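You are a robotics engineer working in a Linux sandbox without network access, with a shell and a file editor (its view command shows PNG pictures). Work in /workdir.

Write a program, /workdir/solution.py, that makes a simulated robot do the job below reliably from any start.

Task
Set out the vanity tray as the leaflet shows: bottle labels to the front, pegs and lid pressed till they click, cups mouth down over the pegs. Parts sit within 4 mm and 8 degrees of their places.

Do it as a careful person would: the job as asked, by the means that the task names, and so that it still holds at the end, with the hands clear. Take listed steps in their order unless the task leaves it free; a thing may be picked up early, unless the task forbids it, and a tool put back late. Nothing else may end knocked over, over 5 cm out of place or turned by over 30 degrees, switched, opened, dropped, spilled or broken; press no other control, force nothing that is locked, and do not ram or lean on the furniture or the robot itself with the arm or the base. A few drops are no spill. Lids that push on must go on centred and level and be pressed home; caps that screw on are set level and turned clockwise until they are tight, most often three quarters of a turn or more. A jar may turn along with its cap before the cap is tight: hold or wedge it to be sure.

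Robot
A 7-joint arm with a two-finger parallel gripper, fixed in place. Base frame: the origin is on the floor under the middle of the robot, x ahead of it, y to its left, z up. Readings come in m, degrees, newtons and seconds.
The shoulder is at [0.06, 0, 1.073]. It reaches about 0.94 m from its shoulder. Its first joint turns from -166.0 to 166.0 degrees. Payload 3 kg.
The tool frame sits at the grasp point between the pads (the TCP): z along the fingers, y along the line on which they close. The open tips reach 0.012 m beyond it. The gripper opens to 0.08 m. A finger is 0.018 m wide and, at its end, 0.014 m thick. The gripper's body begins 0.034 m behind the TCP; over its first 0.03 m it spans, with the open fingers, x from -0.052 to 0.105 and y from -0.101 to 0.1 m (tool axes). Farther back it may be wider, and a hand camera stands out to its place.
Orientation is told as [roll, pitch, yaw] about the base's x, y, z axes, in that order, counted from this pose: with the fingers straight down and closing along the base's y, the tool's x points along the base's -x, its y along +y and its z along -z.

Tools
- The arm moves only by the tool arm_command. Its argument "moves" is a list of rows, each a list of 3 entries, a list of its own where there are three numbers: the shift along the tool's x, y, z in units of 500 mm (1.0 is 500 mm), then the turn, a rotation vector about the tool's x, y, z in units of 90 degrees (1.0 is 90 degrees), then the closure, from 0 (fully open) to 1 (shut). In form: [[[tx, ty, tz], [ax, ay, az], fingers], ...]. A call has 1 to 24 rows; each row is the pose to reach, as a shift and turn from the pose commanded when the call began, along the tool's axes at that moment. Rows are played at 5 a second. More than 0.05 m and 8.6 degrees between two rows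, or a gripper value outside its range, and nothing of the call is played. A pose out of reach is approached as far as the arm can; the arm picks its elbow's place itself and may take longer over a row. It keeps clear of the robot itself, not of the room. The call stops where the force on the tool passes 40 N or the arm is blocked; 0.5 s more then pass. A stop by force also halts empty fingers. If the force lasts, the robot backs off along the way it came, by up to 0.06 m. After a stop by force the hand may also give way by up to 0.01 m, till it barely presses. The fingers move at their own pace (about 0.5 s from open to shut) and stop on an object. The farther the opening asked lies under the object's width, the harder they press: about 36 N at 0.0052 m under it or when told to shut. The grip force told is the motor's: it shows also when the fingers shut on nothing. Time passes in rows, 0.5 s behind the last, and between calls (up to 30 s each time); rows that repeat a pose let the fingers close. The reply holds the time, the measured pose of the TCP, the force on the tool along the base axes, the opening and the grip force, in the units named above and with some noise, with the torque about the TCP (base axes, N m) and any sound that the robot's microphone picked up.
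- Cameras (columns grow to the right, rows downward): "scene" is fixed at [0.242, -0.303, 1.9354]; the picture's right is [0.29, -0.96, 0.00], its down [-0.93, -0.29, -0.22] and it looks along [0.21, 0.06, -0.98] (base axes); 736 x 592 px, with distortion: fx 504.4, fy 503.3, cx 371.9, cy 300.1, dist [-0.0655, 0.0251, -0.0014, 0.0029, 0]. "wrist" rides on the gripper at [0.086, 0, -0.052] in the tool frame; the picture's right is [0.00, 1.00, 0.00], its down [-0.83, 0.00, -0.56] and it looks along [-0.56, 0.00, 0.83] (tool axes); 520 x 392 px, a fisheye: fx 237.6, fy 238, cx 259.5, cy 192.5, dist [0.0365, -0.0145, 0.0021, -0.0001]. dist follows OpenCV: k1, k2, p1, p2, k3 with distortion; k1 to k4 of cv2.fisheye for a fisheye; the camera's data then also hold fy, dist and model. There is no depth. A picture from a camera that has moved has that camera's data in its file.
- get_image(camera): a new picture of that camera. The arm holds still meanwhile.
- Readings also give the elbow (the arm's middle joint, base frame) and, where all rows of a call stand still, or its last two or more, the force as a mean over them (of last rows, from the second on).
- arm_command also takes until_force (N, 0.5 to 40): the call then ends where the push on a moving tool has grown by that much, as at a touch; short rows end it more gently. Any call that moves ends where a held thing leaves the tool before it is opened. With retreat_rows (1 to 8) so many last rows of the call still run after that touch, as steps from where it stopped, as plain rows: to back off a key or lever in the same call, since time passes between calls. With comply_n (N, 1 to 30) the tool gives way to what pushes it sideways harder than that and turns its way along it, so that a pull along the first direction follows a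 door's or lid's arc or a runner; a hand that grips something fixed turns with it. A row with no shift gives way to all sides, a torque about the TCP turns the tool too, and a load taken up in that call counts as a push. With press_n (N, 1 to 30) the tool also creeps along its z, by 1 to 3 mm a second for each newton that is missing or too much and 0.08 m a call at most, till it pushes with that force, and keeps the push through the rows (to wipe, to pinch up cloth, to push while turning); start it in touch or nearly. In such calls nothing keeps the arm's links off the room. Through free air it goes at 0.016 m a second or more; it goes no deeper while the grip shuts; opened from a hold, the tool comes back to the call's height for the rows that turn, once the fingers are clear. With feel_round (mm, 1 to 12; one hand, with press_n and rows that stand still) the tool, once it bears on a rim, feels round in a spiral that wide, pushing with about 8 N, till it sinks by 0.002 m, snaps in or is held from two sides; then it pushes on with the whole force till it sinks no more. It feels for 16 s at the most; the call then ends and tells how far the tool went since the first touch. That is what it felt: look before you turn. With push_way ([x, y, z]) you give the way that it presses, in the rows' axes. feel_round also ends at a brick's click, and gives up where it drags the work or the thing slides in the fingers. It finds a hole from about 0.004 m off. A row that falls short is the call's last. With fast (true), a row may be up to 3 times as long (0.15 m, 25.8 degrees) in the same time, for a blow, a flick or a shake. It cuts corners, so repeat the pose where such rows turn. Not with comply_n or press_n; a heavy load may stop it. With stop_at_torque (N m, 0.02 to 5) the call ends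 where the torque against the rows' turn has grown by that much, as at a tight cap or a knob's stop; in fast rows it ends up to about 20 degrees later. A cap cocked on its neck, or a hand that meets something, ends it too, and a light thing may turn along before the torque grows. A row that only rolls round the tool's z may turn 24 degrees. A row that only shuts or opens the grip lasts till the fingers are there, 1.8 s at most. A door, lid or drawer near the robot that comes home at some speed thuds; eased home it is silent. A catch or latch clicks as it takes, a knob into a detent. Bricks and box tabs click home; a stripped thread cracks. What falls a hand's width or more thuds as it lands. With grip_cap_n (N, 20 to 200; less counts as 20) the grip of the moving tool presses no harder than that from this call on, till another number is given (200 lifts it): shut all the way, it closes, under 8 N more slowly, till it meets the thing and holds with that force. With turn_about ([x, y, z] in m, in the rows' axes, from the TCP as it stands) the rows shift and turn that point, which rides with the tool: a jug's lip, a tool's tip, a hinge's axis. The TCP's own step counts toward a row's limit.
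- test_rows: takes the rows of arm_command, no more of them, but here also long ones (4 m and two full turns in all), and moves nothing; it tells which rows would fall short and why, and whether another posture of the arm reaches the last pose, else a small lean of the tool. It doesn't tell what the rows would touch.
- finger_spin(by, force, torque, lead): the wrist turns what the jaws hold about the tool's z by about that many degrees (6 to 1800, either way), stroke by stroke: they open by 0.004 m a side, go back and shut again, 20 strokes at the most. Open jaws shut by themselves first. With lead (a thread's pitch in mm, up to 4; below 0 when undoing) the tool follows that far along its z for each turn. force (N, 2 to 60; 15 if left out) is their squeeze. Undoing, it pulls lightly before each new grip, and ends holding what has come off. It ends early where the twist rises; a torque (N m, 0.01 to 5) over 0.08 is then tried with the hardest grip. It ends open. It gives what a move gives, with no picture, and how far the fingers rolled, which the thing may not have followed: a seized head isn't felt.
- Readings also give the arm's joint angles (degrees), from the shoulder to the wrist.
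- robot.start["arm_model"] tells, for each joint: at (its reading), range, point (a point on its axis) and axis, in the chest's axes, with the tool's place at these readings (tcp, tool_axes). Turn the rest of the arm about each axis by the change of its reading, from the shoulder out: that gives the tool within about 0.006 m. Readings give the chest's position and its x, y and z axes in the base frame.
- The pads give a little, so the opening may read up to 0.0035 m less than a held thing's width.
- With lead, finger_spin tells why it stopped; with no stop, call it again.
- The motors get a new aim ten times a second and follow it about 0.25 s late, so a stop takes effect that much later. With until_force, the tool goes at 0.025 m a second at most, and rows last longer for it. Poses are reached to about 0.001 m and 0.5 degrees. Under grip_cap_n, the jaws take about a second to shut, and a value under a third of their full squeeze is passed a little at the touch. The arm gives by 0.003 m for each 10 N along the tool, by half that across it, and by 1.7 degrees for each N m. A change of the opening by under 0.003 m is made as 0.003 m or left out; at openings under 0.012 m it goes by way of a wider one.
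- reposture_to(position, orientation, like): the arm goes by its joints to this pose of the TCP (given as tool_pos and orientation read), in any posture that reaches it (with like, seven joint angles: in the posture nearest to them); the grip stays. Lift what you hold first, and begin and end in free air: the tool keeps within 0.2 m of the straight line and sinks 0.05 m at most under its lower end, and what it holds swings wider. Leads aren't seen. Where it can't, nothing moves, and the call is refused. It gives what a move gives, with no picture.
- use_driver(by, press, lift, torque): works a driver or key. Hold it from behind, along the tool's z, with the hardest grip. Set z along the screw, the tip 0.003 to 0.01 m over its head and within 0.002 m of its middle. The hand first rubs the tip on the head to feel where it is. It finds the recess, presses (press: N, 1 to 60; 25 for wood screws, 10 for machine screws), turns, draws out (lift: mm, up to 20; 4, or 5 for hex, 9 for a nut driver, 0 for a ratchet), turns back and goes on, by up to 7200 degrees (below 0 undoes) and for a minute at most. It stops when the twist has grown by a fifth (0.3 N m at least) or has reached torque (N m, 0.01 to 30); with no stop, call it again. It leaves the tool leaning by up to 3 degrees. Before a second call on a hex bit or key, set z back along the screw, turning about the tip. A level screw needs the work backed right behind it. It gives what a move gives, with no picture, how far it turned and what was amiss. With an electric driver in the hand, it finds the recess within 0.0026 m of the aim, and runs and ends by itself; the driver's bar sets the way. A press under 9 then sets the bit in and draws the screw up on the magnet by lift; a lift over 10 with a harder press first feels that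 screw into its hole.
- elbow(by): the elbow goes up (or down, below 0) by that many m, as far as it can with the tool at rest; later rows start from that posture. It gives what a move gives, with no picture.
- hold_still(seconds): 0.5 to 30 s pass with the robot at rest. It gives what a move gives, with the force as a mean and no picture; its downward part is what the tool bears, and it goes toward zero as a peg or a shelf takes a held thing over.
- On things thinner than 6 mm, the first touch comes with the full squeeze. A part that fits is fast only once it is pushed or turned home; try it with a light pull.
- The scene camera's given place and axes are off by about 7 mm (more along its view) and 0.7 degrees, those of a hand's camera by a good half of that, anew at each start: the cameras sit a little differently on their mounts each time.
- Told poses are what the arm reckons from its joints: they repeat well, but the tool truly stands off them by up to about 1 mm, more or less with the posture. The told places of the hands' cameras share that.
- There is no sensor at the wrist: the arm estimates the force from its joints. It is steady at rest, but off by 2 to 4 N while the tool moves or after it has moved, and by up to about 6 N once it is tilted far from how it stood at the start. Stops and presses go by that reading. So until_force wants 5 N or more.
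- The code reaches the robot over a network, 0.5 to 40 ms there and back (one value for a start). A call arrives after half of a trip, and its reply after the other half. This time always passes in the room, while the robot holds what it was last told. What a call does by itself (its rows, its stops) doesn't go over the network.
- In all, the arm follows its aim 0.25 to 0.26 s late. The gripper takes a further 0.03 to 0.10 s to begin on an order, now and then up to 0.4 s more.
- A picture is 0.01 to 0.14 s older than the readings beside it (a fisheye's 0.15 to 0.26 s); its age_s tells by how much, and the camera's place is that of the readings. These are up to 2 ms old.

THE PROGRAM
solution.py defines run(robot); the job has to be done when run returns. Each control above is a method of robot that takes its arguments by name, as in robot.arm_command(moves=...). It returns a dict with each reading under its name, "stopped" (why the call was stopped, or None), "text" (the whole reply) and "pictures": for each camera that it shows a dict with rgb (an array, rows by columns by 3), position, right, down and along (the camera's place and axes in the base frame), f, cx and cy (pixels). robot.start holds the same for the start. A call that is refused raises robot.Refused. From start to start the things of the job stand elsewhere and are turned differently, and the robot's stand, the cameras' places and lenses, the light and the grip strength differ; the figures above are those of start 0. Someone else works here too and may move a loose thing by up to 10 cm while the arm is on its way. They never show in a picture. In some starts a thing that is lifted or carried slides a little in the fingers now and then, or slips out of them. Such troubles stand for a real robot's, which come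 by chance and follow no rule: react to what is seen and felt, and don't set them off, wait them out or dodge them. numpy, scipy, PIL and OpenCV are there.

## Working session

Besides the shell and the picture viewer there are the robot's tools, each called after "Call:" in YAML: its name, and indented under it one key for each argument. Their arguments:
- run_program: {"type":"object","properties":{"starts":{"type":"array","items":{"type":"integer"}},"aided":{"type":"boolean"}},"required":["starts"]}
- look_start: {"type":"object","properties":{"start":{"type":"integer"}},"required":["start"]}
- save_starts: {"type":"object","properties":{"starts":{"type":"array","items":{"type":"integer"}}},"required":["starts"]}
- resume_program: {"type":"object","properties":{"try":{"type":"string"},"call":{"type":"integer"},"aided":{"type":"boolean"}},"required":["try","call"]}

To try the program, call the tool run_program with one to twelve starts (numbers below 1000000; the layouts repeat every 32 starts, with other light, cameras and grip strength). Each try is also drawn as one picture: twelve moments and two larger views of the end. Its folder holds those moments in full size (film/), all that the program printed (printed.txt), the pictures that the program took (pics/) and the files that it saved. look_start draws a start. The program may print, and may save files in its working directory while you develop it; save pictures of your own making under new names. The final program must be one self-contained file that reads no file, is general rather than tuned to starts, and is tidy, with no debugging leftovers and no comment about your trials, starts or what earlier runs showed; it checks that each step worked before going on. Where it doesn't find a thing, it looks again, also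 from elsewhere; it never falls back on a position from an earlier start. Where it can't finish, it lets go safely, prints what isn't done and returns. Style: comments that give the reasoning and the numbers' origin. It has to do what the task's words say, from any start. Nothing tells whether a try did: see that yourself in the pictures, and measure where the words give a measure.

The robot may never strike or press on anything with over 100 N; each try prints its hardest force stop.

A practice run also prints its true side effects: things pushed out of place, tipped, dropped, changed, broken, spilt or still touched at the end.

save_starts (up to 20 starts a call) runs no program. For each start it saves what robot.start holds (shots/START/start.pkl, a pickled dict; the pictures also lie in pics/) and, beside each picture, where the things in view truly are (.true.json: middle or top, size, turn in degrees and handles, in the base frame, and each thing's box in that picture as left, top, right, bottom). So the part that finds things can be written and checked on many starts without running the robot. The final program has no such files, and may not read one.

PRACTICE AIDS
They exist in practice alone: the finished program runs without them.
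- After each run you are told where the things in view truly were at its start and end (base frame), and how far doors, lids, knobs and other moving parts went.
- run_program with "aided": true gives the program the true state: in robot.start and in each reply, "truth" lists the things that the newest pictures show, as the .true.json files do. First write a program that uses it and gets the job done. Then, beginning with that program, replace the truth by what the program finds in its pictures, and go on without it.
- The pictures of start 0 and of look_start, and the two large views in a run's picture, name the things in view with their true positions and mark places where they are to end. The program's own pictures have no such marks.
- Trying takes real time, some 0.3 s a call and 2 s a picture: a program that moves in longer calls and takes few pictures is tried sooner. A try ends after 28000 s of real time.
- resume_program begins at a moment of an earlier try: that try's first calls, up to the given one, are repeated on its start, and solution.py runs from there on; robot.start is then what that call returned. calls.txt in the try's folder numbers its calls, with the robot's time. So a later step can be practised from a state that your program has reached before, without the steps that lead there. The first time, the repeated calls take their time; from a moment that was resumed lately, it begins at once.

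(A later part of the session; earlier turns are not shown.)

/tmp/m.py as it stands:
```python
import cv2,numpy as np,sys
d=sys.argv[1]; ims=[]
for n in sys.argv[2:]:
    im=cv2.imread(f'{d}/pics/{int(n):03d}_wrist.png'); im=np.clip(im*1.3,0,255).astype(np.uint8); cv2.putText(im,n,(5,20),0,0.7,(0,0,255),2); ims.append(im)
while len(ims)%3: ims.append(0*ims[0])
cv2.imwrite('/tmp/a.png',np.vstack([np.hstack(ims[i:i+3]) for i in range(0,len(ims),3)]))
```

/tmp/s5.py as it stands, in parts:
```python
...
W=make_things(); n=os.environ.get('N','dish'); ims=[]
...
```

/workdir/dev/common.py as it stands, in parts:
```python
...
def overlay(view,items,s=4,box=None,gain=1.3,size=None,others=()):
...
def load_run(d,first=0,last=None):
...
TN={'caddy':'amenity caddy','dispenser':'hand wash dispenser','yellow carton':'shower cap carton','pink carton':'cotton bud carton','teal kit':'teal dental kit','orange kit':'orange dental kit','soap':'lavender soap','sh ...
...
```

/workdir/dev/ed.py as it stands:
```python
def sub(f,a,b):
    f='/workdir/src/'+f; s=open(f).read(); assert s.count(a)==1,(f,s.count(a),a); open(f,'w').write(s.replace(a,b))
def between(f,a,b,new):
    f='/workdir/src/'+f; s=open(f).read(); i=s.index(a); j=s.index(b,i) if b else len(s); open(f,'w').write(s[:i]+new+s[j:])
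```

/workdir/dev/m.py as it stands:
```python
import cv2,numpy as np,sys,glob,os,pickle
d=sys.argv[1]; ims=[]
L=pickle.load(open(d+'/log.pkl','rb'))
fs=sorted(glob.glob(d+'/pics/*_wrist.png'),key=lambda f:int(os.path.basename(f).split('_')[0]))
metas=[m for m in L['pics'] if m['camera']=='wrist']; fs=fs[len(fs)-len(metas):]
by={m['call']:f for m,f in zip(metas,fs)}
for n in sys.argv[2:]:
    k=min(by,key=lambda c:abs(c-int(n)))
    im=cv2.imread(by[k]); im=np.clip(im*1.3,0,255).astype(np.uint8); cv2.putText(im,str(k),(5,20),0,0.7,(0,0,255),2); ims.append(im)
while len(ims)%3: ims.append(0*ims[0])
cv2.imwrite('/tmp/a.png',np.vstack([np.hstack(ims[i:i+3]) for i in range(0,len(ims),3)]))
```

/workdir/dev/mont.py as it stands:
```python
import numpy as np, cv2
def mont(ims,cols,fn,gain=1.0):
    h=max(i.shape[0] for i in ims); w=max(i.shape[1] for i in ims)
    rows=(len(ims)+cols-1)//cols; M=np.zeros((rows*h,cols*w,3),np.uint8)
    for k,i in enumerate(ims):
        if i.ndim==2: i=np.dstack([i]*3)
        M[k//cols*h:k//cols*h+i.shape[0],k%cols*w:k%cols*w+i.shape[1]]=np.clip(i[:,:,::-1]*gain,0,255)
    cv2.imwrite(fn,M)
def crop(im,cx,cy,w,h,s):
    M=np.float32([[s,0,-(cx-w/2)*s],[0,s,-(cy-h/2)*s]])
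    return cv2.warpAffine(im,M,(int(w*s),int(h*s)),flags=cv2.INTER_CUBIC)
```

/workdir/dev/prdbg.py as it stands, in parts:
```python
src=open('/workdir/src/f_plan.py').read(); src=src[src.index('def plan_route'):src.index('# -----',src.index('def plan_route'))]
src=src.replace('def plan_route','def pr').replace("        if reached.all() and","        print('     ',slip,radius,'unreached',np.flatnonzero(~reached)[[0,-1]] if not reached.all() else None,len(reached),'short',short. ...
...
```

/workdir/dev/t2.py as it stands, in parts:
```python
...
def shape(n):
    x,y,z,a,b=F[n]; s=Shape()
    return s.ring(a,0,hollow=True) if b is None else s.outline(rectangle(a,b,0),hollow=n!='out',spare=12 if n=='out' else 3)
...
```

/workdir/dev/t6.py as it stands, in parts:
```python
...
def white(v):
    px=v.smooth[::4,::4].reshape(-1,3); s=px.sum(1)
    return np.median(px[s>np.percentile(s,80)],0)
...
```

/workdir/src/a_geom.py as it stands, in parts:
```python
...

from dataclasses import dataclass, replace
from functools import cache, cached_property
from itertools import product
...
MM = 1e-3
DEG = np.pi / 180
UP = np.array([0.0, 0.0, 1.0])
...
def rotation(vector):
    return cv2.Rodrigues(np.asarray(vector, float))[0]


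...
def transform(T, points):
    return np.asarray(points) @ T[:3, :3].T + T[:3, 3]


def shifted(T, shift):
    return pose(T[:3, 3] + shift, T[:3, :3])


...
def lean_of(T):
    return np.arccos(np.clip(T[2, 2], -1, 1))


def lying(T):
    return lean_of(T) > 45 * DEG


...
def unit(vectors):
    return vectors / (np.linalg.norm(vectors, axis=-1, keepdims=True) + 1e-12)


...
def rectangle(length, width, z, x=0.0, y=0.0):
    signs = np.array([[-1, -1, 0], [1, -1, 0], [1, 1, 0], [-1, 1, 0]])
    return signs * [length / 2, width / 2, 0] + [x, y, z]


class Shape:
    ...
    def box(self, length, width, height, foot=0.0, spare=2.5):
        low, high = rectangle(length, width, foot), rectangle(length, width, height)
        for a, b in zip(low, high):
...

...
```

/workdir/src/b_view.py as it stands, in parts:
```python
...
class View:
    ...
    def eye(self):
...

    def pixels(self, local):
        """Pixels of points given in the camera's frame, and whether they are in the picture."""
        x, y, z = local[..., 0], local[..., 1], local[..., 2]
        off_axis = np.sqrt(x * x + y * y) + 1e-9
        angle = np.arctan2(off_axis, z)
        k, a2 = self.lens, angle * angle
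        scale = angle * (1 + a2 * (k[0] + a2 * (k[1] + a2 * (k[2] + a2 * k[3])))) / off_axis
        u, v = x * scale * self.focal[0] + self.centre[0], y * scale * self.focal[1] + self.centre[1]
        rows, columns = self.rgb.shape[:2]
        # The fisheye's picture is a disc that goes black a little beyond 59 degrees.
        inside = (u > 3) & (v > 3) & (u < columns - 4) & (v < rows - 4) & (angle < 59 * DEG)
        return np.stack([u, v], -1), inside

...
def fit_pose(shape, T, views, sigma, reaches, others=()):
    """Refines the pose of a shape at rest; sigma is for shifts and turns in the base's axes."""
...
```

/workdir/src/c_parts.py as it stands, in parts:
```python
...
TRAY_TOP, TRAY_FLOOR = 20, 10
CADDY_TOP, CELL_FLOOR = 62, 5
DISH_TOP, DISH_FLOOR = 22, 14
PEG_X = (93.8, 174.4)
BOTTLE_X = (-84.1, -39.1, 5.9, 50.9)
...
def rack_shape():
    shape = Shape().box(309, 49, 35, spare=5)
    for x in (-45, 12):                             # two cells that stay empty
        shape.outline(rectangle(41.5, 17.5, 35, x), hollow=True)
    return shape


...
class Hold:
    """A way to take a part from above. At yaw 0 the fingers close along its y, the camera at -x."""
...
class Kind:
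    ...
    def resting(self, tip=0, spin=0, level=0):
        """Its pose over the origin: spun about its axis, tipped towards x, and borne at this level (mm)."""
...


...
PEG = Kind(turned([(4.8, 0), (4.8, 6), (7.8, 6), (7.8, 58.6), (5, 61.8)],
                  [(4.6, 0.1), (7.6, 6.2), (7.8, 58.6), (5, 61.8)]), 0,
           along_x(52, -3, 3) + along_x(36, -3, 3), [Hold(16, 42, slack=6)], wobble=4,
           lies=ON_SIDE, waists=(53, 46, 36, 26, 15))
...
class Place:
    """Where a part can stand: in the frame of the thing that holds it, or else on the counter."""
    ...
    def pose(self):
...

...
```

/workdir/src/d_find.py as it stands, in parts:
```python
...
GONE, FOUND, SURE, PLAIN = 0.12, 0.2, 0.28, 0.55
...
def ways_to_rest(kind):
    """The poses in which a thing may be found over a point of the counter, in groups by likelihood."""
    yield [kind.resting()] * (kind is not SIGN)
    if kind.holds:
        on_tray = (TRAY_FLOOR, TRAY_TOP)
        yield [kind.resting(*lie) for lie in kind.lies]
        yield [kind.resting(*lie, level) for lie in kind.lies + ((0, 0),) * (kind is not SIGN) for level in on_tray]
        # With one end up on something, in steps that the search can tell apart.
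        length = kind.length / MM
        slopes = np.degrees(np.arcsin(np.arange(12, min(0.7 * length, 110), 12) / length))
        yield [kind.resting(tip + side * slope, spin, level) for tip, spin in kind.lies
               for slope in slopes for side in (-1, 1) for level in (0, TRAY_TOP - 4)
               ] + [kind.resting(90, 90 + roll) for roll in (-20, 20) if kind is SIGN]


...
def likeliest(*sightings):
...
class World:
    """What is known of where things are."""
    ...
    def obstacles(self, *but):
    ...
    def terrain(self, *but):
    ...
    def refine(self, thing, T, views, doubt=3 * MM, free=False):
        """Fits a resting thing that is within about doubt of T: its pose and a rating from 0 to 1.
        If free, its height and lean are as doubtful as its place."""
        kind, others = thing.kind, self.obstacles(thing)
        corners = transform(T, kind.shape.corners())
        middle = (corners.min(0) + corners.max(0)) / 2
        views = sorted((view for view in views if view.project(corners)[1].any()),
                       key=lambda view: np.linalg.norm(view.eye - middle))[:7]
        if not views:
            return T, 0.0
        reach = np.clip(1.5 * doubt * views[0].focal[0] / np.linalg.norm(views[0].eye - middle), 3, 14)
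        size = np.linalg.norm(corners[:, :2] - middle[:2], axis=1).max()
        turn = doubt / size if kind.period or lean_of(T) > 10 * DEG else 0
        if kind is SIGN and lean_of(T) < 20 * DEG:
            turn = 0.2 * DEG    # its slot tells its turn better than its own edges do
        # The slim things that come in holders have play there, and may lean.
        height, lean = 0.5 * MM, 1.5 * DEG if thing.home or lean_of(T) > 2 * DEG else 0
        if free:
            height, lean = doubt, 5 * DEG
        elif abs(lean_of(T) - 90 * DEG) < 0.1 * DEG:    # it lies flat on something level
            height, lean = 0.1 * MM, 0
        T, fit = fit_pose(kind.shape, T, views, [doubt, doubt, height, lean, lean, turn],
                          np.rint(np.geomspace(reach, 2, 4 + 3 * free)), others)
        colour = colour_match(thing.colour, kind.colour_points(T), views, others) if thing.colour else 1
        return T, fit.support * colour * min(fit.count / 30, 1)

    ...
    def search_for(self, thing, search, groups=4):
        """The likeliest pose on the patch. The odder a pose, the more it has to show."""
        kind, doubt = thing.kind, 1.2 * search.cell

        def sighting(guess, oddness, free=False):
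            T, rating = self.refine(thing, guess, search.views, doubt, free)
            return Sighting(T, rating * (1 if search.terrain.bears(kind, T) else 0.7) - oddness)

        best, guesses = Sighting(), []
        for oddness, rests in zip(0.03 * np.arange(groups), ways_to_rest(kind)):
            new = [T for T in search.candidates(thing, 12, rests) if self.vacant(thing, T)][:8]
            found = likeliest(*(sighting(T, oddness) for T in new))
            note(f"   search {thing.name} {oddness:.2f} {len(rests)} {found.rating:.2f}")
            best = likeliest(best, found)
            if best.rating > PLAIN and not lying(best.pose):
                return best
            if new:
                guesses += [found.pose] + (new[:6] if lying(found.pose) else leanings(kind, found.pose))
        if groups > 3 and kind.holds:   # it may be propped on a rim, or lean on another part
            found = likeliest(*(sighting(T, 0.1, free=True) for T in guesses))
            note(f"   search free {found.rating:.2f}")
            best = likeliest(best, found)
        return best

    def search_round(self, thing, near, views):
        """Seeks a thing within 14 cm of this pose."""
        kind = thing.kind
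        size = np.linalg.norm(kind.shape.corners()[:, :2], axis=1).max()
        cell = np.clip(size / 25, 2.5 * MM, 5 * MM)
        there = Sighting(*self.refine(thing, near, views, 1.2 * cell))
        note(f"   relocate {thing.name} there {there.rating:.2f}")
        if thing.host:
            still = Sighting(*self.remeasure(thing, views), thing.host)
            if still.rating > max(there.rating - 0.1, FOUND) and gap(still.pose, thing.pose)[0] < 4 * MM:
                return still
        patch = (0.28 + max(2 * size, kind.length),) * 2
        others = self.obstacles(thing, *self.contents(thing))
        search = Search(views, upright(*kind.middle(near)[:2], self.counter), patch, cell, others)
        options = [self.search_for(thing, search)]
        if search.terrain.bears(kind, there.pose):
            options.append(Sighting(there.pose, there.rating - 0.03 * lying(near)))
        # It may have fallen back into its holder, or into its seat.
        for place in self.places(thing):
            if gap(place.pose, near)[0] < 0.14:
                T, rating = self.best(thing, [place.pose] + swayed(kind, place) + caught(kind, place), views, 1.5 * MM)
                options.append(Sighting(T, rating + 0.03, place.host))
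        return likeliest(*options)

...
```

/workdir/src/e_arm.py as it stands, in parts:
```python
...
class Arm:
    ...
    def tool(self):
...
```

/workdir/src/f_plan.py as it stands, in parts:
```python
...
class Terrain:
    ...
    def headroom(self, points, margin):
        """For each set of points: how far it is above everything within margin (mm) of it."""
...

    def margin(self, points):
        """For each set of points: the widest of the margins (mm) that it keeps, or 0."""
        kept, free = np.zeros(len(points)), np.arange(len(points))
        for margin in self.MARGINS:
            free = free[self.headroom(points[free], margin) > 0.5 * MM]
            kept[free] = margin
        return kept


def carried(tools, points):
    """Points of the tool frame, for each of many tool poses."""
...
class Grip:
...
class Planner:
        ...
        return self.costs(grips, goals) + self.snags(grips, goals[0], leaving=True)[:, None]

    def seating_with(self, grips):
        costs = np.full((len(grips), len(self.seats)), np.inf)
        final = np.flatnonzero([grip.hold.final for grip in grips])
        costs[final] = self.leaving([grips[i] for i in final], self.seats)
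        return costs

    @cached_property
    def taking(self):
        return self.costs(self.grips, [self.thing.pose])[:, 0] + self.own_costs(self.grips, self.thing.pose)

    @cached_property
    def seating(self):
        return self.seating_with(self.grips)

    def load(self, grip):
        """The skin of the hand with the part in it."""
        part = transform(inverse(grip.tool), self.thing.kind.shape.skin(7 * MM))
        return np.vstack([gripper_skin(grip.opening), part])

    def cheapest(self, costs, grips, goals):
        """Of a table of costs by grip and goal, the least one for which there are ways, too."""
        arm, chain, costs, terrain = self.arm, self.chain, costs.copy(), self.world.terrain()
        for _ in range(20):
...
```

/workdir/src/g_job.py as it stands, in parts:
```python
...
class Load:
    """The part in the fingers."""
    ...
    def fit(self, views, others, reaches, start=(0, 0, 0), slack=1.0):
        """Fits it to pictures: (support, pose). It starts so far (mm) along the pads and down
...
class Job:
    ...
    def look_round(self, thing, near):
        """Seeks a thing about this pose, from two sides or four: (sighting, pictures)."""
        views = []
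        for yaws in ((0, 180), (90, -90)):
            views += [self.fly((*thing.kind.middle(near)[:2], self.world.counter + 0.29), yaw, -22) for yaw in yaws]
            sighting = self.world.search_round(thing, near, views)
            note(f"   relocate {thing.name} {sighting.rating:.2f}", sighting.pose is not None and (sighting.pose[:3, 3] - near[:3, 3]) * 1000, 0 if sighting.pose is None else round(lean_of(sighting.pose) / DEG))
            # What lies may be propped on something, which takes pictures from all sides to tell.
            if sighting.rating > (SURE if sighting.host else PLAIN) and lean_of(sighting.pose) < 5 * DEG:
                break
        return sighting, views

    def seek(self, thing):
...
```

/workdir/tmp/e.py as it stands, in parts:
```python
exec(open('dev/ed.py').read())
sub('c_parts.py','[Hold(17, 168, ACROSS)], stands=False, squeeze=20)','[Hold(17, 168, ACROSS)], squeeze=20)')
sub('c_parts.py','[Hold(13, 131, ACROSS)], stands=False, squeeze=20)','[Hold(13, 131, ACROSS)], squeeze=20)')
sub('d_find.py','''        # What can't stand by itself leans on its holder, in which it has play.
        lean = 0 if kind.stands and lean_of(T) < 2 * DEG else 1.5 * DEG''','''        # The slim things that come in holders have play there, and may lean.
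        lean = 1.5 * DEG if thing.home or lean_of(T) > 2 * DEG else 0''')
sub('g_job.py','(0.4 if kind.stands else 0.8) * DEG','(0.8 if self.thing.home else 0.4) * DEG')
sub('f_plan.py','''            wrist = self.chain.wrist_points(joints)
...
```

```bash
cd /workdir && cat > /tmp/t30.py <<'E'
exec(open('/workdir/dev/common.py').read())
np.set_printoptions(precision=1,suppress=True)
note=lambda *w:None
d=sys.argv[1]; n=sys.argv[2]; groups=[list(map(int,g.split(','))) for g in sys.argv[3:]]
L,V=load_run(d); W=World(); W.counter=L['counter']; th=W.things[n]; kind=th.kind; ims=[]
for g in groups:
    vs=[min(V,key=lambda v:abs(v.meta['call']-c)) for c in g]; m=vs[0].meta
    for k,t in W.things.items(): t.pose=m['poses'][k]
    W.carried=th
    load=Load(th,Grip(np.eye(4),Hold(15.6,0),0),m['held'],m['width'],Place(kind.resting(90)),vs[0].tool)
    oth=W.obstacles()
    print(g,'held foot',m['held'][:3,3]*1000,'angle',np.degrees(np.arctan2(m['held'][0,2],-m['held'][2,2])))
    res=[]
    for along,sink,turn in product((-4,0,4),(-4,0,4),range(-24,25,6)):
        s,p=load.fit(vs,oth,(4,3,2,2),(along,sink,turn),3)
        res.append((s,p))
    res.sort(key=lambda r:-r[0])
    for s,p in res[:8]: print('  %.2f'%s,'foot',p[:3,3]*1000,'top',transform(p,[0,0,0.0618])*1000,'angle %.1f'%np.degrees(np.arctan2(p[0,2],-p[2,2])))
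    v=vs[-1]
    ims.append(np.vstack([overlay(v,[(kind.shape,v.tool@P)],size=420,gain=1.2) [:420,:420] for P in (m['held'],res[0][1])]))
h=min(i.shape[0] for i in ims)
cv2.imwrite('/tmp/a.png',np.hstack([i[:h] for i in ims])[:,:,::-1])
E
python3 /tmp/t30.py runs/041_start203 "left peg" 93 97,99 107,109 228,230
```

```text
[93] held foot [28.5 -0.  45.2] angle -41.89897633739354
  0.74 foot [18.4 -0.8 50.4] top [-5.3 -0.5 -6.7] angle -22.6
  0.71 foot [20.5 -0.8 47.7] top [-15.9  -0.5  -2.2] angle -36.2
  0.71 foot [17.5 -0.8 51.5] top [-7.4 -0.5 -5. ] angle -23.7
  0.70 foot [17.1 -0.8 52.2] top [-9.8 -0.5 -3.4] angle -25.8
  0.67 foot [19.1 -0.7 51.5] top [-11.7  -0.5  -2. ] angle -29.9
  0.63 foot [20.1 -0.8 47.5] top [-9.8 -0.5 -6.6] angle -29.0
  0.57 foot [24.5 -0.7 48.9] top [-11.6  -0.5  -1.3] angle -35.7
  0.57 foot [21.5 -0.7 46. ] top [-14.   -0.5  -4.6] angle -35.1
[97, 99] held foot [27.5 -0.5 46.2] angle -41.35183062936831
  0.61 foot [17.  -0.9 52.9] top [-12.5  -0.6  -1.4] angle -28.6
  0.60 foot [16.8 -0.9 53.1] top [-13.3  -0.6  -1. ] angle -29.1
  0.58 foot [16.5 -0.7 53.1] top [-12.3  -0.5  -1.6] angle -27.7
  0.58 foot [23.1 -0.3 49.6] top [-8.  -0.2 -3.9] angle -30.2
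  0.57 foot [14.8 -0.7 55.3] top [-4.5 -0.5 -3.4] angle -18.2
  0.56 foot [23.3 -0.3 46.1] top [-17.5  -0.2  -0.4] angle -41.2
  0.55 foot [22.5 -0.3 46.7] top [-12.4  -0.2  -4.3] angle -34.4
  0.53 foot [16.9 -0.8 52.2] top [-8.  -0.5 -4.4] angle -23.8
[107, 109] held foot [19.4 -0.9 51.8] angle -32.16704944369367
  0.65 foot [10.  -0.8 52.7] top [-12.7  -0.6  -4.8] angle -21.6
  0.65 foot [ 7.9 -0.7 55.4] top [-7.1 -0.5 -4.6] angle -14.0
  0.65 foot [10.7 -0.7 51.8] top [-10.2  -0.5  -6.4] angle -19.8
  0.62 foot [ 9.5 -0.8 53.3] top [-14.6  -0.6  -3.6] angle -22.9
  0.61 foot [ 7.3 -0.7 56.5] top [-9.5 -0.5 -3. ] angle -15.8
  0.60 foot [10.  -0.7 52. ] top [-10.3  -0.5  -6.3] angle -19.2
  0.58 foot [10.4 -0.7 51.3] top [-8.1 -0.4 -7.7] angle -17.4
  0.56 foot [ 9.7 -1.  53.6] top [-17.4  -0.7  -1.9] angle -26.0
[228, 230] held foot [-28.3   0.   25. ] angle 61.763394141295336
  1.00 foot [-27.8  -0.   30.5] top [23.5  0.  -3.9] angle 56.2
  0.98 foot [-28.1  -0.   31. ] top [23.2  0.  -3.5] angle 56.0
  0.90 foot [-30.3   0.   27.2] top [23.3  0.1 -3.5] angle 60.2
  0.88 foot [-30.5   0.   27.6] top [23.   0.1 -3.3] angle 60.0
  0.87 foot [-29.5   0.   26.8] top [24.1  0.1 -4.1] angle 60.0
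  0.85 foot [-27.8   0.1  28.8] top [24.3  0.1 -4.4] angle 57.5
  0.85 foot [-29.2   0.   26.4] top [24.4  0.1 -4.4] angle 60.1
  0.81 foot [-31.8   0.1  25.5] top [22.9  0.1 -3.2] angle 62.3
```

View /tmp/a.png

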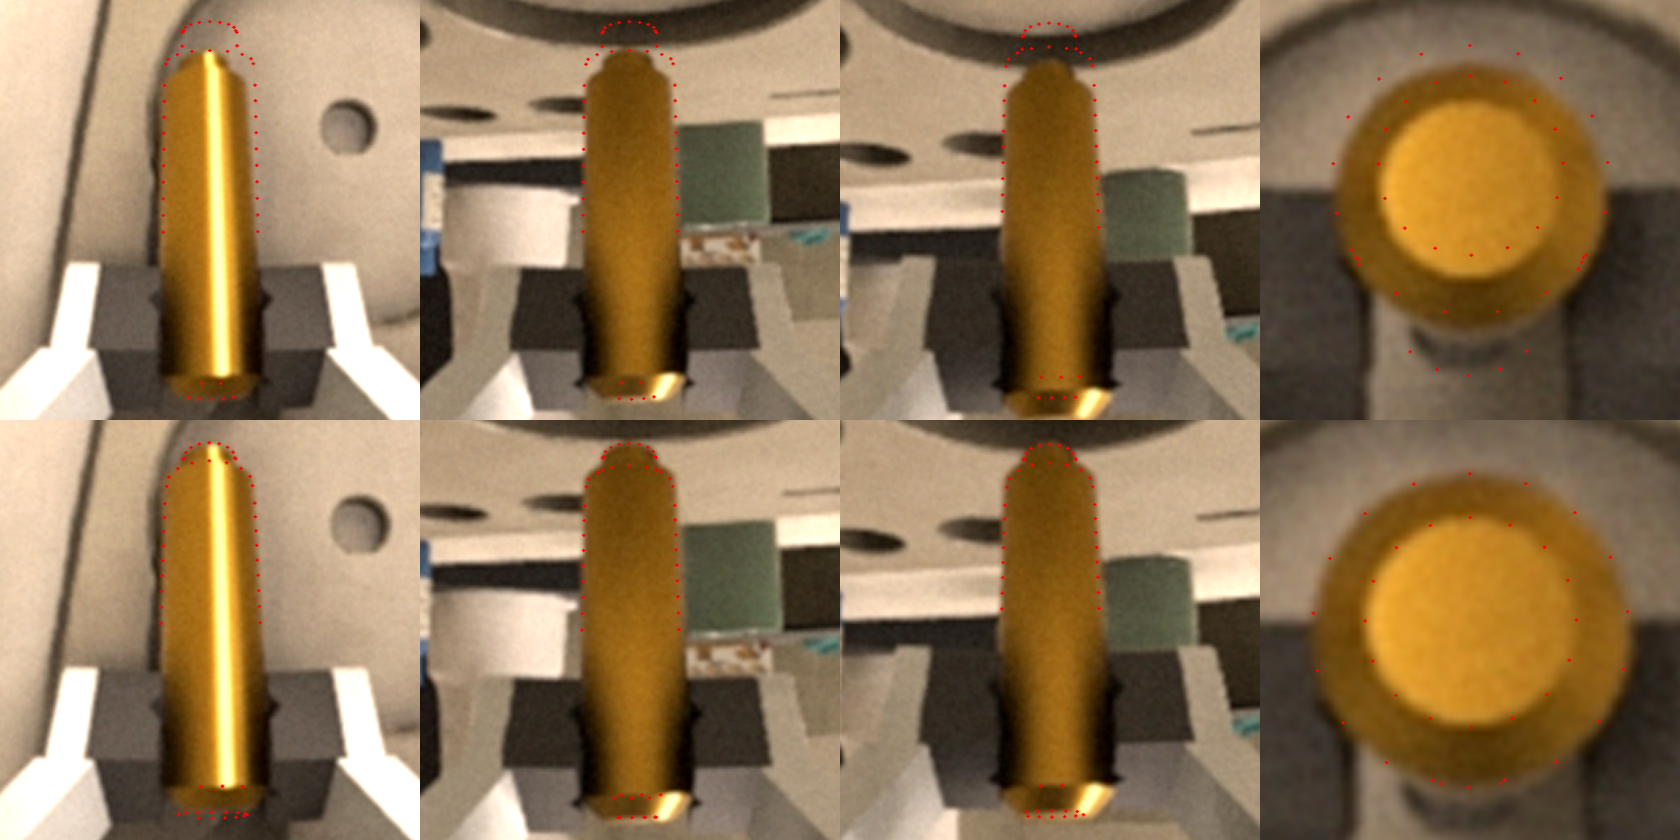

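```bash
cd /workdir && for r in 032_start6 032_start8 033_start12 033_start13 034_start79 035_start80; do echo "== $r"; grep -A45 "peg slipped" runs/$r/notes.txt | grep -v "search\|latest\|alike\|host\|there" | awk '/^(right|left) cup|^jar/{exit} {print}' | cut -c1-130 | head -34; done; grep -h -A9 "^left peg seat" runs/041_start19[2-5]/notes.txt | grep "lowered\|pushed\|pressed\|HEARD"
```

```text
== 032_start6
TROUBLE the left peg slipped out of the fingers 43
   relocate left peg 0.73 [63.7 -9.  20. ] 1
left peg seat cost 1.9 w 16 [-120.  -24.] call 53
  hover 0.51 [ 0.7 -0.8 -0.1] 0.0
  closed w15.0 f40.4 s0.72 r0.67 [-0.1 -0.1 -0.2]
  gauge 0.88 [0.2 0.2 0.1] slid 0.88 [-1.5  0.1  2.1] 68
  lowered [0. 0.] [-0.4  0.5  5.4] of 6.0 [-0.1, 2.2, 3.6] 71
   HEARD snap call 72
  pushed True [-0.4  0.4  0.1] [0.5, 2.9, 1.7]
  after 0.49 rival 0.00 [-0.4  0.2  0. ] 0.3
right peg seat cost 1.6 w 16 [-105.  -24.] call 75
  hover 0.61 [-0.8 -0.   0. ] 0.0
  closed w15.0 f40.8 s0.62 r0.63 [-0.2 -0.  -0.2]
  gauge 0.89 [0.2 0.  0.1] slid 0.91 [ 0.3  0.  -0.1] 91
  lowered [0. 0.] [-0.1  0.4  4.5] of 6.0 [-1.9, 1.1, 0.8] 94
   HEARD snap call 95
  pushed True [ 0.5  0.2 -0.9] [-1.2, 3.2, 1.1]
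  after 0.60 rival 0.00 [-0.5  0.3  0. ] 1.2
== 032_start8
TROUBLE the left peg slipped out of the fingers 44
   relocate left peg 0.37 [  45.5 -103.5    7.8] 90
   relocate left peg 0.35 [  45.4 -103.5    7.8] 90
   afar 0.46
   ends [np.float32(299.0473), np.float32(259.87448)]
left peg ASIDE cost 9.1 w 61.8 [94.  0.] call 81
  hover 0.57 [-0.9 -0.6  0. ] -1.2
  closed w59.8 f41.1 s0.62 r0.61 [-0.6  0.1 -0.8]
  gauge 0.84 [ 0.3  0.1 -0. ] slid 0.86 [ 0.5  0.1 -0.2] 97
  refit 0.84 turned 0.88 [ 0.4  0.1 -0.1] 12
  lowered [0. 0.] [-0.3  0.4  0.9] of 0 [-0.1, 1.0, 2.5] 100
  after 0.43 rival 0.00 [-0.2  0.  -0. ] 1.5
left peg seat cost 5.8 w 15.600068037695515 [ 0. 46.] call 103
  hover 0.38 [-0.4  0.2  0. ] -1.3
  closed w14.7 f40.7 s0.79 r0.85 [-1.  -0.6  0.1]
  gauge 0.79 [-0.1  0.3  0.3] slid 0.85 [-0.2  0.3  0.4] 118
  refit 0.79 turned 0.88 [-1.5  0.3  1.6] 3
  lowered [0. 0.] [-0.   0.2  5. ] of 6.0 [-0.6, 0.1, 2.1] 121
   HEARD snap call 122
  pushed True [0.7 1.2 0.7] [-0.5, 2.8, 1.1]
  after 0.82 rival 0.00 [ 0.4  0.6 -0. ] 1.2
right peg seat cost 0.0 w 16 [15. -0.] call 125
  hover 0.33 [ 0.5 -1.1  0.2] -0.0
  closed w15.0 f41.0 s0.78 r0.79 [-0.3 -0.1 -0. ]
  gauge 0.70 [-0.4  0.4  0. ] slid 0.71 [-0.9  0.4  0.2] 143
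== 033_start12
TROUBLE the right peg slipped out of the fingers 64
   relocate right peg 0.37 [-10.8 -83.    3.3] 84
   relocate right peg 0.33 [-11.5 -81.7   2.9] 86
   afar 0.34
   ends [np.float32(201.34435), np.float32(180.38368)]
   TRUTH right peg [0.77, 0.284, 0.775] tilt 2 yaw -135.0 [0.744, 0.806] err [  25.4 -326.2  -30.7] lean 86
   TRUTH right peg [0.796, -0.043, 0.748] tilt 90 yaw -70.0 [0.737, 0.759] err [-0.6  0.8 -3.7] lean 86
TROUBLE no way right peg
== 033_start13
TROUBLE the right peg slipped out of the fingers 62
   relocate right peg 0.34 [ -0.  -76.8   7.8] 90
   relocate right peg 0.24 [ -0.2 -74.3   6.4] 79
   afar 0.35
   relocate right peg 0.35 [55.7 22.2  0.2] 90
   relocate right peg 0.32 [55.2 23.   0.2] 90
   ends [np.float32(216.7217), np.float32(158.1302)]
right peg ASIDE cost 2.6 w 0 [-122.   -0.] call 107
  hover 0.54 [ 0.6 -0.4  0. ] 3.0
  shoved None [ 0.2 -0.2  0.7]
   relocate right peg 0.42 [-5.9 -4.5  0. ] 90
== 034_start79
TROUBLE the right peg slipped out of the fingers 74
   relocate right peg 0.55 [-3.5  3.1 16.9] 72
   relocate right peg 0.56 [-4.   3.6 17.1] 72
   ends [np.float32(260.5167), np.float32(240.0125)]
right peg seat cost 3.6 w 15.59651288077395 [-38. -28.] call 86
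  hover 0.63 [ 0.6 -0.1 -0.1] -0.0
  closed w14.9 f36.9 s0.78 r0.84 [-2.   0.2  0.6]
   STOPPED stopped in row 5: the held thing left the tool; the commanded pose is  call 96
TROUBLE the right peg slipped out of the fingers 96
   relocate right peg 0.44 [ 54.6 -32.8   7.8] 90
   relocate right peg 0.44 [ 54.7 -32.4   7.8] 90
   afar 0.44
   ends [np.float32(317.51343), np.float32(273.68927)]
right peg ASIDE cost 7.2 w 15.600068037695515 [132. -12.] call 130
  hover 0.47 [-0.6  1.7  0. ] -0.7
  closed w14.9 f37.1 s0.82 r0.53 [ 0.2 -0.2 -0.2]
  gauge 0.86 [-0.5  0.3  0.7] slid 0.86 [-0.8  0.3  0.9] 145
  refit 0.86 turned 0.86 [-0.7  0.3  0.7] 0
  lowered [0. 0.] [ 0.4  0.5 -0.5] of 0 [1.3, 0.5, 6.5] 148
  after 0.48 rival 0.00 [ 1.8  1.3 -0. ] 0.2
right peg seat cost 4.6 w 15.600068037695515 [-60. -44.] call 151
  hover 0.57 [ 0.6 -1.5 -0. ] -0.2
  closed w14.5 f36.9 s0.84 r0.81 [-1.2  0.5  0.6]
  gauge 0.73 [-0.6 -0.3  0.5] slid 0.74 [-0.6 -0.3  0.5] 167
  refit 0.73 turned 0.74 [-0.6 -0.3  0.5] 0
  lowered [0. 0.] [-0.2 -0.1  6. ] of 6.0 [1.2, 0.2, 1.2] 170
  pushed False [0.1 0.8 5.7] [0.4, -1.7, 0.5]
   HEARD snap call 172
  pressed True [-1.6  4.2 -0.7] [2.9, 0.9, 4.0] stopped in row 24: it sank and bears again, or is held from two sides; the command
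  after 0.66 rival 0.00 [-0.6  1.2  0.2] 1.3
== 035_start80
TROUBLE the left peg slipped out of the fingers 43
   relocate left peg 0.40 [ 24.4 -48.1   6.4] 79
   relocate left peg 0.38 [ 24.9 -48.3   7.8] 90
   afar 0.44
   ends [np.float32(313.96808), np.float32(254.56303)]
  lowered [0. 0.] [-0.1  0.2  4.8] of 6.0 [-2.1, -0.7, 2.9] 53
   HEARD snap call 54
  pushed True [ 0.7 -0.3 -0.4] [-1.6, -1.2, 2.0]
  lowered [0. 0.] [-0.1  0.4  5.3] of 6.0 [0.6, 0.1, 3.7] 51
   HEARD snap call 52
  pushed True [0.1 0.4 0.2] [1.0, 0.1, 2.5]
  lowered [0. 0.] [0.3 0.3 5.7] of 6.0 [-1.5, -1.0, 0.6] 50
   HEARD snap call 51
  pushed True [1.  0.2 0.3] [-1.4, -2.2, 1.2]
  lowered [0. 0.] [0.3 0.2 4.6] of 6.0 [0.4, 0.6, 4.2] 53
   HEARD snap call 54
  pushed True [ 0.7 -0.6 -0.6] [1.5, -0.3, 2.9]
```

```bash
cd /workdir && python3 dev/m.py runs/041_start203 284 288 297 303 311 314 318 320 1295 && python3 - <<'E'
import pickle,numpy as np
L=pickle.load(open('runs/041_start203/log.pkl','rb'))
for p in L['pics']:
    if 280<p['call']<330:
        T=p['poses']['left peg']; print(p['call'],T[:3,3].round(3),T[:3,2].round(2),[ (t['name'],t['centre'],t['tilt']) for t in p['truth'] if 'peg' in t['name'] and 'centre' in t], p['poses']['peg block'][:3,3].round(3), p['poses']['right peg'][:3,3].round(3))
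print(L['tray'][:3,3])
E
```

```text
284 [0.653 0.167 0.759] [0.86 0.51 0.03] [] [ 0.884 -0.133  0.739] [ 0.907 -0.122  0.753]
286 [0.653 0.167 0.759] [0.86 0.51 0.03] [] [ 0.884 -0.133  0.739] [ 0.907 -0.122  0.753]
290 [0.653 0.167 0.759] [0.86 0.51 0.03] [] [ 0.884 -0.133  0.739] [ 0.907 -0.122  0.753]
296 [0.653 0.169 0.759] [0.87 0.48 0.04] [] [ 0.884 -0.133  0.739] [ 0.907 -0.122  0.753]
298 [0.653 0.169 0.759] [0.87 0.48 0.04] [] [ 0.884 -0.133  0.739] [ 0.907 -0.122  0.753]
302 [0.656 0.174 0.759] [0.86 0.5  0.05] [] [ 0.884 -0.133  0.739] [ 0.907 -0.122  0.753]
304 [0.656 0.174 0.759] [0.86 0.5  0.05] [] [ 0.884 -0.133  0.739] [ 0.907 -0.122  0.753]
311 [0.654 0.174 0.759] [0.89 0.45 0.06] [] [ 0.884 -0.133  0.739] [ 0.907 -0.122  0.753]
315 [0.654 0.174 0.759] [0.89 0.45 0.06] [] [ 0.884 -0.133  0.739] [ 0.907 -0.122  0.753]
319 [0.664 0.176 0.743] [0.   0.01 1.  ] [] [ 0.884 -0.133  0.739] [ 0.907 -0.122  0.753]
321 [0.664 0.176 0.743] [0.   0.01 1.  ] [] [ 0.884 -0.133  0.739] [ 0.907 -0.122  0.753]
323 [0.664 0.176 0.743] [0.   0.01 1.  ] [] [ 0.884 -0.133  0.739] [ 0.907 -0.122  0.753]
326 [0.664 0.176 0.743] [0.   0.01 1.  ] [] [ 0.884 -0.133  0.739] [ 0.907 -0.122  0.753]
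329 [0.666 0.178 0.743] [0.01 0.01 1.  ] [] [ 0.884 -0.133  0.739] [ 0.907 -0.122  0.753]
[0.56748    0.21529938 0.74020726]
```

View /tmp/a.png

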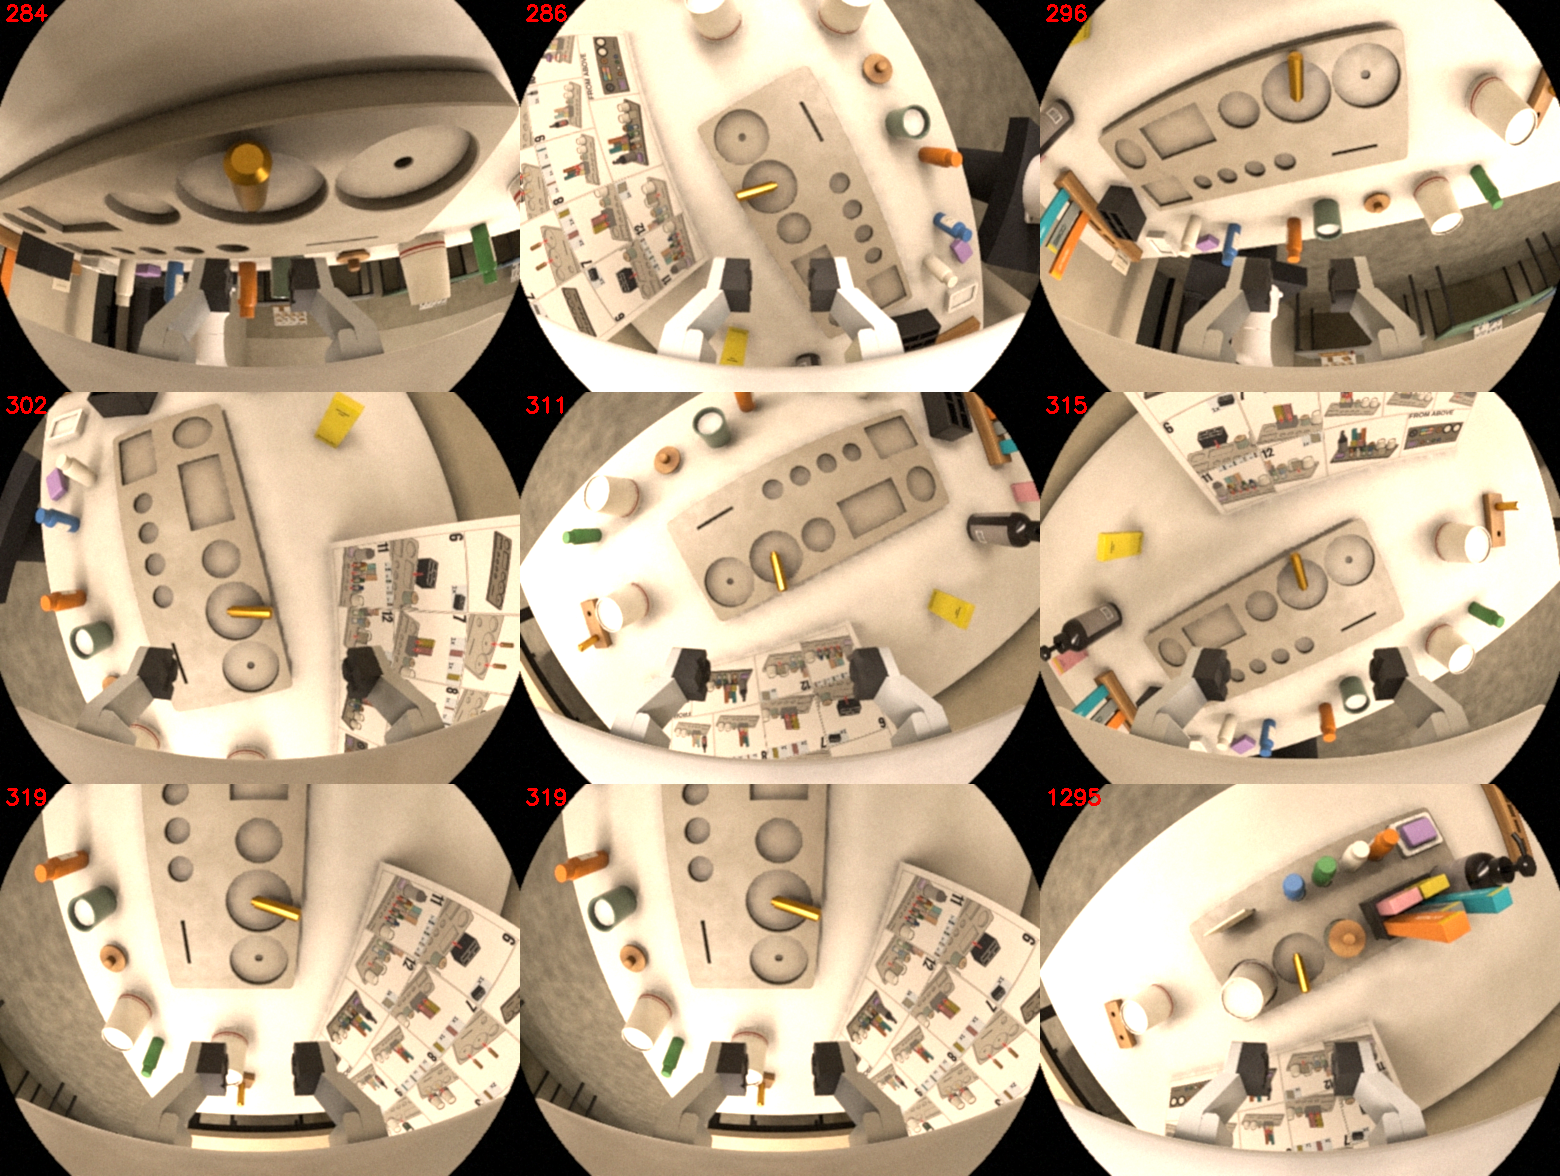

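```bash
cd /workdir && python3 - <<'E'
exec(open('dev/ed.py').read())
sub('c_parts.py','''CADDY_TOP, CELL_FLOOR = 62, 5
''','''CADDY_TOP, CELL_FLOOR = 62, 5
RACK_TOP = 35
''')
sub('c_parts.py','''box(309, 49, 35, spare=5)''','''box(309, 49, RACK_TOP, spare=5)''')
sub('c_parts.py','''rectangle(41.5, 17.5, 35, x)''','''rectangle(41.5, 17.5, RACK_TOP, x)''')
sub('d_find.py','''        on_tray = (TRAY_FLOOR, TRAY_TOP)
''','''        levels = (TRAY_FLOOR, TRAY_TOP, RACK_TOP)
''')
sub('d_find.py','''for level in on_tray]''','''for level in levels]''')
sub('f_plan.py','''    def margin(self, points):''','''    def settled(self, kind, T):
        """How a part that lies about at T comes to rest: tipped along its length till its middle is lowest."""
        middle, across, skin = kind.middle(T), unit(np.cross(UP, T[:3, 2])), kind.shape.skin(4 * MM)
        tipped = np.array([pose(middle, rotation(tip * DEG * across)) @ pose(-middle) @ T for tip in range(-30, 31)])
        drops = self.headroom(carried(tipped, skin), -2)
        return shifted(tipped[drops.argmax()], -drops.max() * UP)

    def margin(self, points):''')
sub('d_find.py','''            found = likeliest(*(sighting(T, oddness) for T in new))
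''','''            found = likeliest(*(sighting(T, oddness) for T in new))
            if new and lying(found.pose):   # its slope hardly shows from above, but what it lies on tells it
                found = likeliest(found, sighting(search.terrain.settled(kind, found.pose), min(oddness, 0.03)))
''')
sub('d_find.py','''still.rating > max(there.rating - 0.1, FOUND)''','''still.rating > max(there.rating - 0.1, SURE)''')
sub('g_job.py','''            # What lies may be propped on something, which takes pictures from all sides to tell.
            if sighting.rating > (SURE if sighting.host else PLAIN) and lean_of(sighting.pose) < 5 * DEG:
''','''            # What lies may be propped on something, which takes pictures from all sides to tell.
            # From two opposite sides it can even seem to stand, so those must not mislead twice.
            if (sighting.rating > (SURE if sighting.host else PLAIN) and lean_of(sighting.pose) < 5 * DEG
                    and thing not in self.cleared):
''')
E
cat > /tmp/t31.py <<'E'
exec(open('/workdir/dev/common.py').read())
np.set_printoptions(precision=1,suppress=True)
d=sys.argv[1]; n=sys.argv[2]; groups=[list(map(int,g.split(','))) for g in sys.argv[3:]]
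L,V=load_run(d); W=World(); W.counter=L['counter']; th=W.things[n]; kind=th.kind; ims=[]
for g in groups:
    vs=[min(V,key=lambda v:abs(v.meta['call']-c)) for c in g]; m=vs[0].meta
    for k,t in W.things.items(): t.pose=m['poses'][k]
    t0=time.time(); s=W.search_round(th,th.pose,vs)
    tr=[(t['centre'],t['tilt']) for v in vs for t in v.meta['truth'] or [] if t['name']==TN[n] and 'centre' in t][:1]
    print([v.meta['call'] for v in vs],'%.2f'%s.rating,kind.middle(s.pose)*1000,'lean %.0f'%(lean_of(s.pose)/DEG),s.host and s.host.name,tr,'%.0fs'%(time.time()-t0))
    ims.append(np.hstack([cv2.resize(overlay(v,[(kind.shape,s.pose)],size=300,gain=1.2),(300,300)) for v in (vs*4)[:4]]))
cv2.imwrite('/tmp/a.png',np.vstack(ims)[:,:,::-1])
E
python3 - <<'E'
import pickle
for r,a,b in (('041_start203',48,70),('041_start203',176,200),('041_start200',400,416)):
    L=pickle.load(open('/workdir/runs/%s/log.pkl'%r,'rb')); print([p['call'] for p in L['pics'] if a<p['call']<b])
E
```

```text
[53, 57, 59, 63, 67, 69]
[182, 185, 187, 190, 193, 196, 198]
[405, 409, 411, 414]
```

```bash
cd /workdir && python3 /tmp/t31.py runs/041_start200 soap 405,409 405,409,411,414; cp /tmp/a.png /tmp/b.png; python3 /tmp/t31.py runs/041_start203 "left peg" 53,57,59,63 182,185,187,190 311,315 ; python3 -c "
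import cv2,numpy as np
cv2.imwrite('/tmp/a.png',np.vstack([cv2.imread('/tmp/b.png')[300:],cv2.imread('/tmp/a.png')]))"
```

```text
   relocate soap there 0.00
   search soap 0.00 1 0.00
   search soap 0.03 0 0.00
   search soap 0.06 3 0.60
[405, 409] 0.60 [187.2 480.1 785.1] lean 0 None [([0.187, 0.48, 0.785], 0)] 1s
   relocate soap there 0.02
   search soap 0.00 1 0.01
   search soap 0.03 0 0.00
   search soap 0.06 3 0.71
[405, 409, 411, 414] 0.71 [188.  479.4 785. ] lean 0 None [([0.187, 0.48, 0.785], 0)] 1s
   relocate left peg there 0.00
   search left peg 0.00 1 0.22
   search left peg 0.03 1 0.00
   search left peg 0.06 6 0.47
   search left peg 0.09 12 0.35
   search free 0.41
[53, 57, 59, 63] 0.47 [664.7 211.7 765.6] lean 77 None [] 8s
   relocate left peg there 0.24
   search left peg 0.00 1 0.16
   search left peg 0.03 1 0.00
   search left peg 0.06 6 0.36
   search left peg 0.09 12 0.33
   search free 0.28
[182, 185, 187, 190] 0.36 [666.4 178.1 759.6] lean 90 None [] 8s
   relocate left peg there 0.41
   search left peg 0.00 1 0.31
   search left peg 0.03 1 0.00
   search left peg 0.06 6 0.37
   search left peg 0.09 12 0.36
   search free 0.36
[311, 315] 0.42 [664.1 176.4 773.7] lean 0 tray [] 5s
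```

View /tmp/a.png

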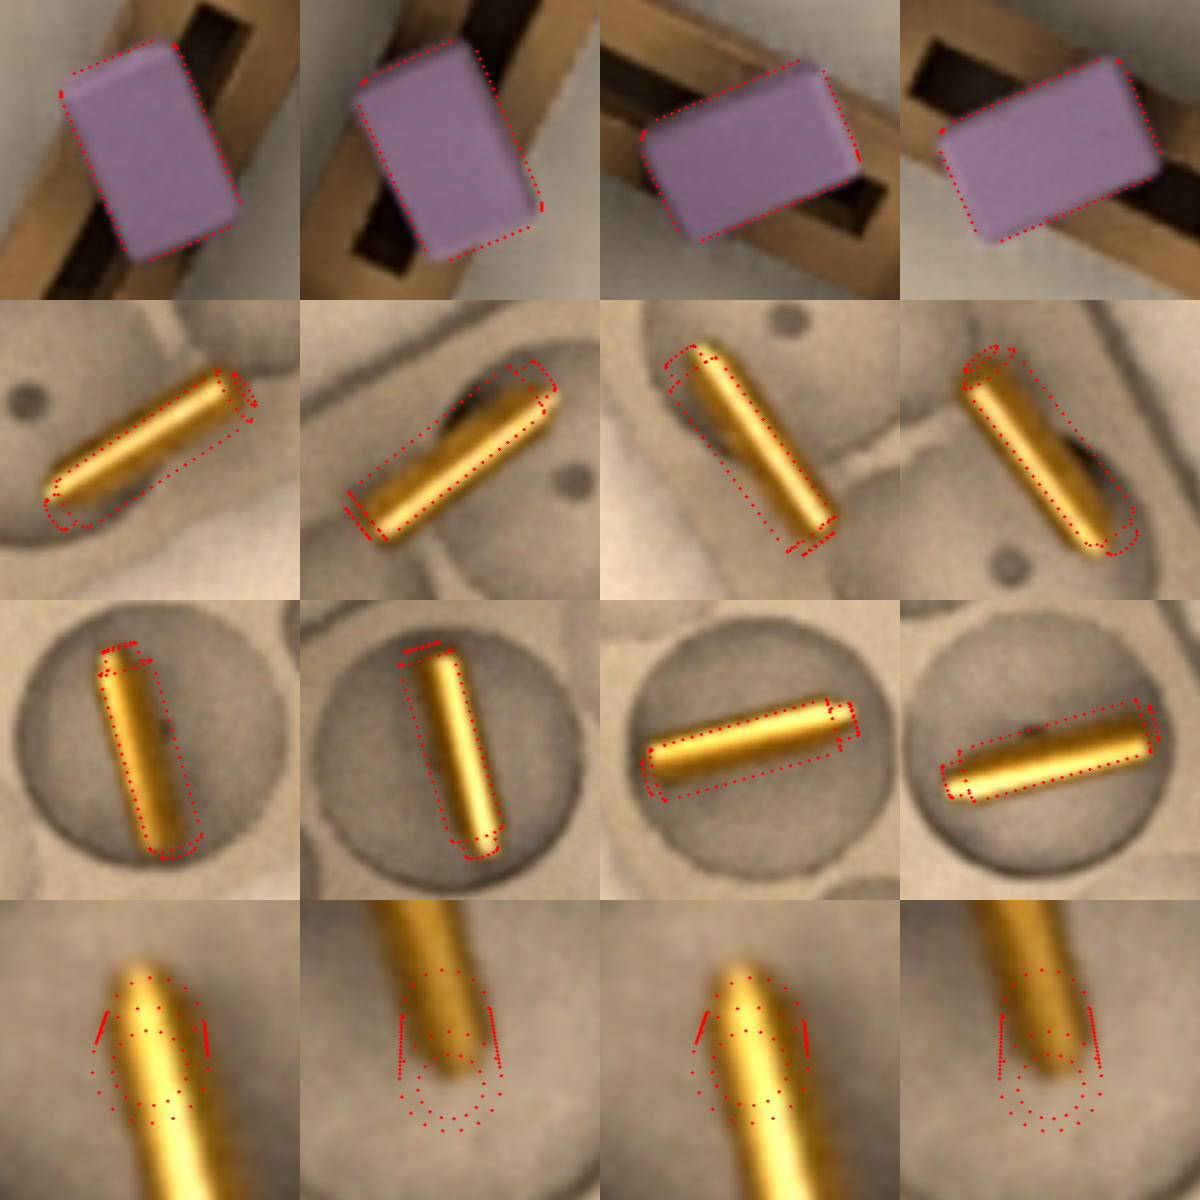

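```bash
cd /workdir && python3 - <<'E'
exec(open('dev/ed.py').read())
sub('a_geom.py','''from dataclasses import dataclass, replace
''','''from copy import copy
from dataclasses import dataclass, replace
''')
sub('b_view.py','''    def pixels(self, local):''','''    @cached_property
    def yellowness(self):
        """The same view, showing only how much less blue than green there is. Polished brass has a
        highlight that is sharper than its outline, but hardly shows in this."""
        view, level = copy(self), self.smooth * (self.white.mean() / self.white)
        view.smooth = np.repeat(level[..., 1:2] - level[..., 2:], 3, 2)
        return view

    def pixels(self, local):''')
sub('d_find.py','''        T, fit = fit_pose(kind.shape, T, views, [doubt, doubt, height, lean, lean, turn],
''','''        outlines = [view.yellowness for view in views] if kind is PEG and lying(T) else views
        T, fit = fit_pose(kind.shape, T, outlines, [doubt, doubt, height, lean, lean, turn],
''')
E
python3 /tmp/t31.py runs/041_start203 "left peg" 53,57,59,63 182,185,187,190 311,315 | grep -v "search left peg 0.00"
```

```text
   relocate left peg there 0.00
   search left peg 0.03 1 0.00
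   search left peg 0.06 6 0.22
   search left peg 0.09 12 0.21
   search free 0.18
[53, 57, 59, 63] 0.22 [663.4 208.1 767.3] lean 90 None [] 8s
   relocate left peg there 0.24
   search left peg 0.03 1 0.00
   search left peg 0.06 6 0.34
   search left peg 0.09 12 0.35
   search free 0.25
[182, 185, 187, 190] 0.35 [667.5 176.9 759.7] lean 90 None [] 7s
   relocate left peg there 0.22
   search left peg 0.03 1 0.00
   search left peg 0.06 6 0.37
   search left peg 0.09 12 0.18
   search free 0.36
[311, 315] 0.42 [664.1 176.4 773.7] lean 0 tray [] 5s
```

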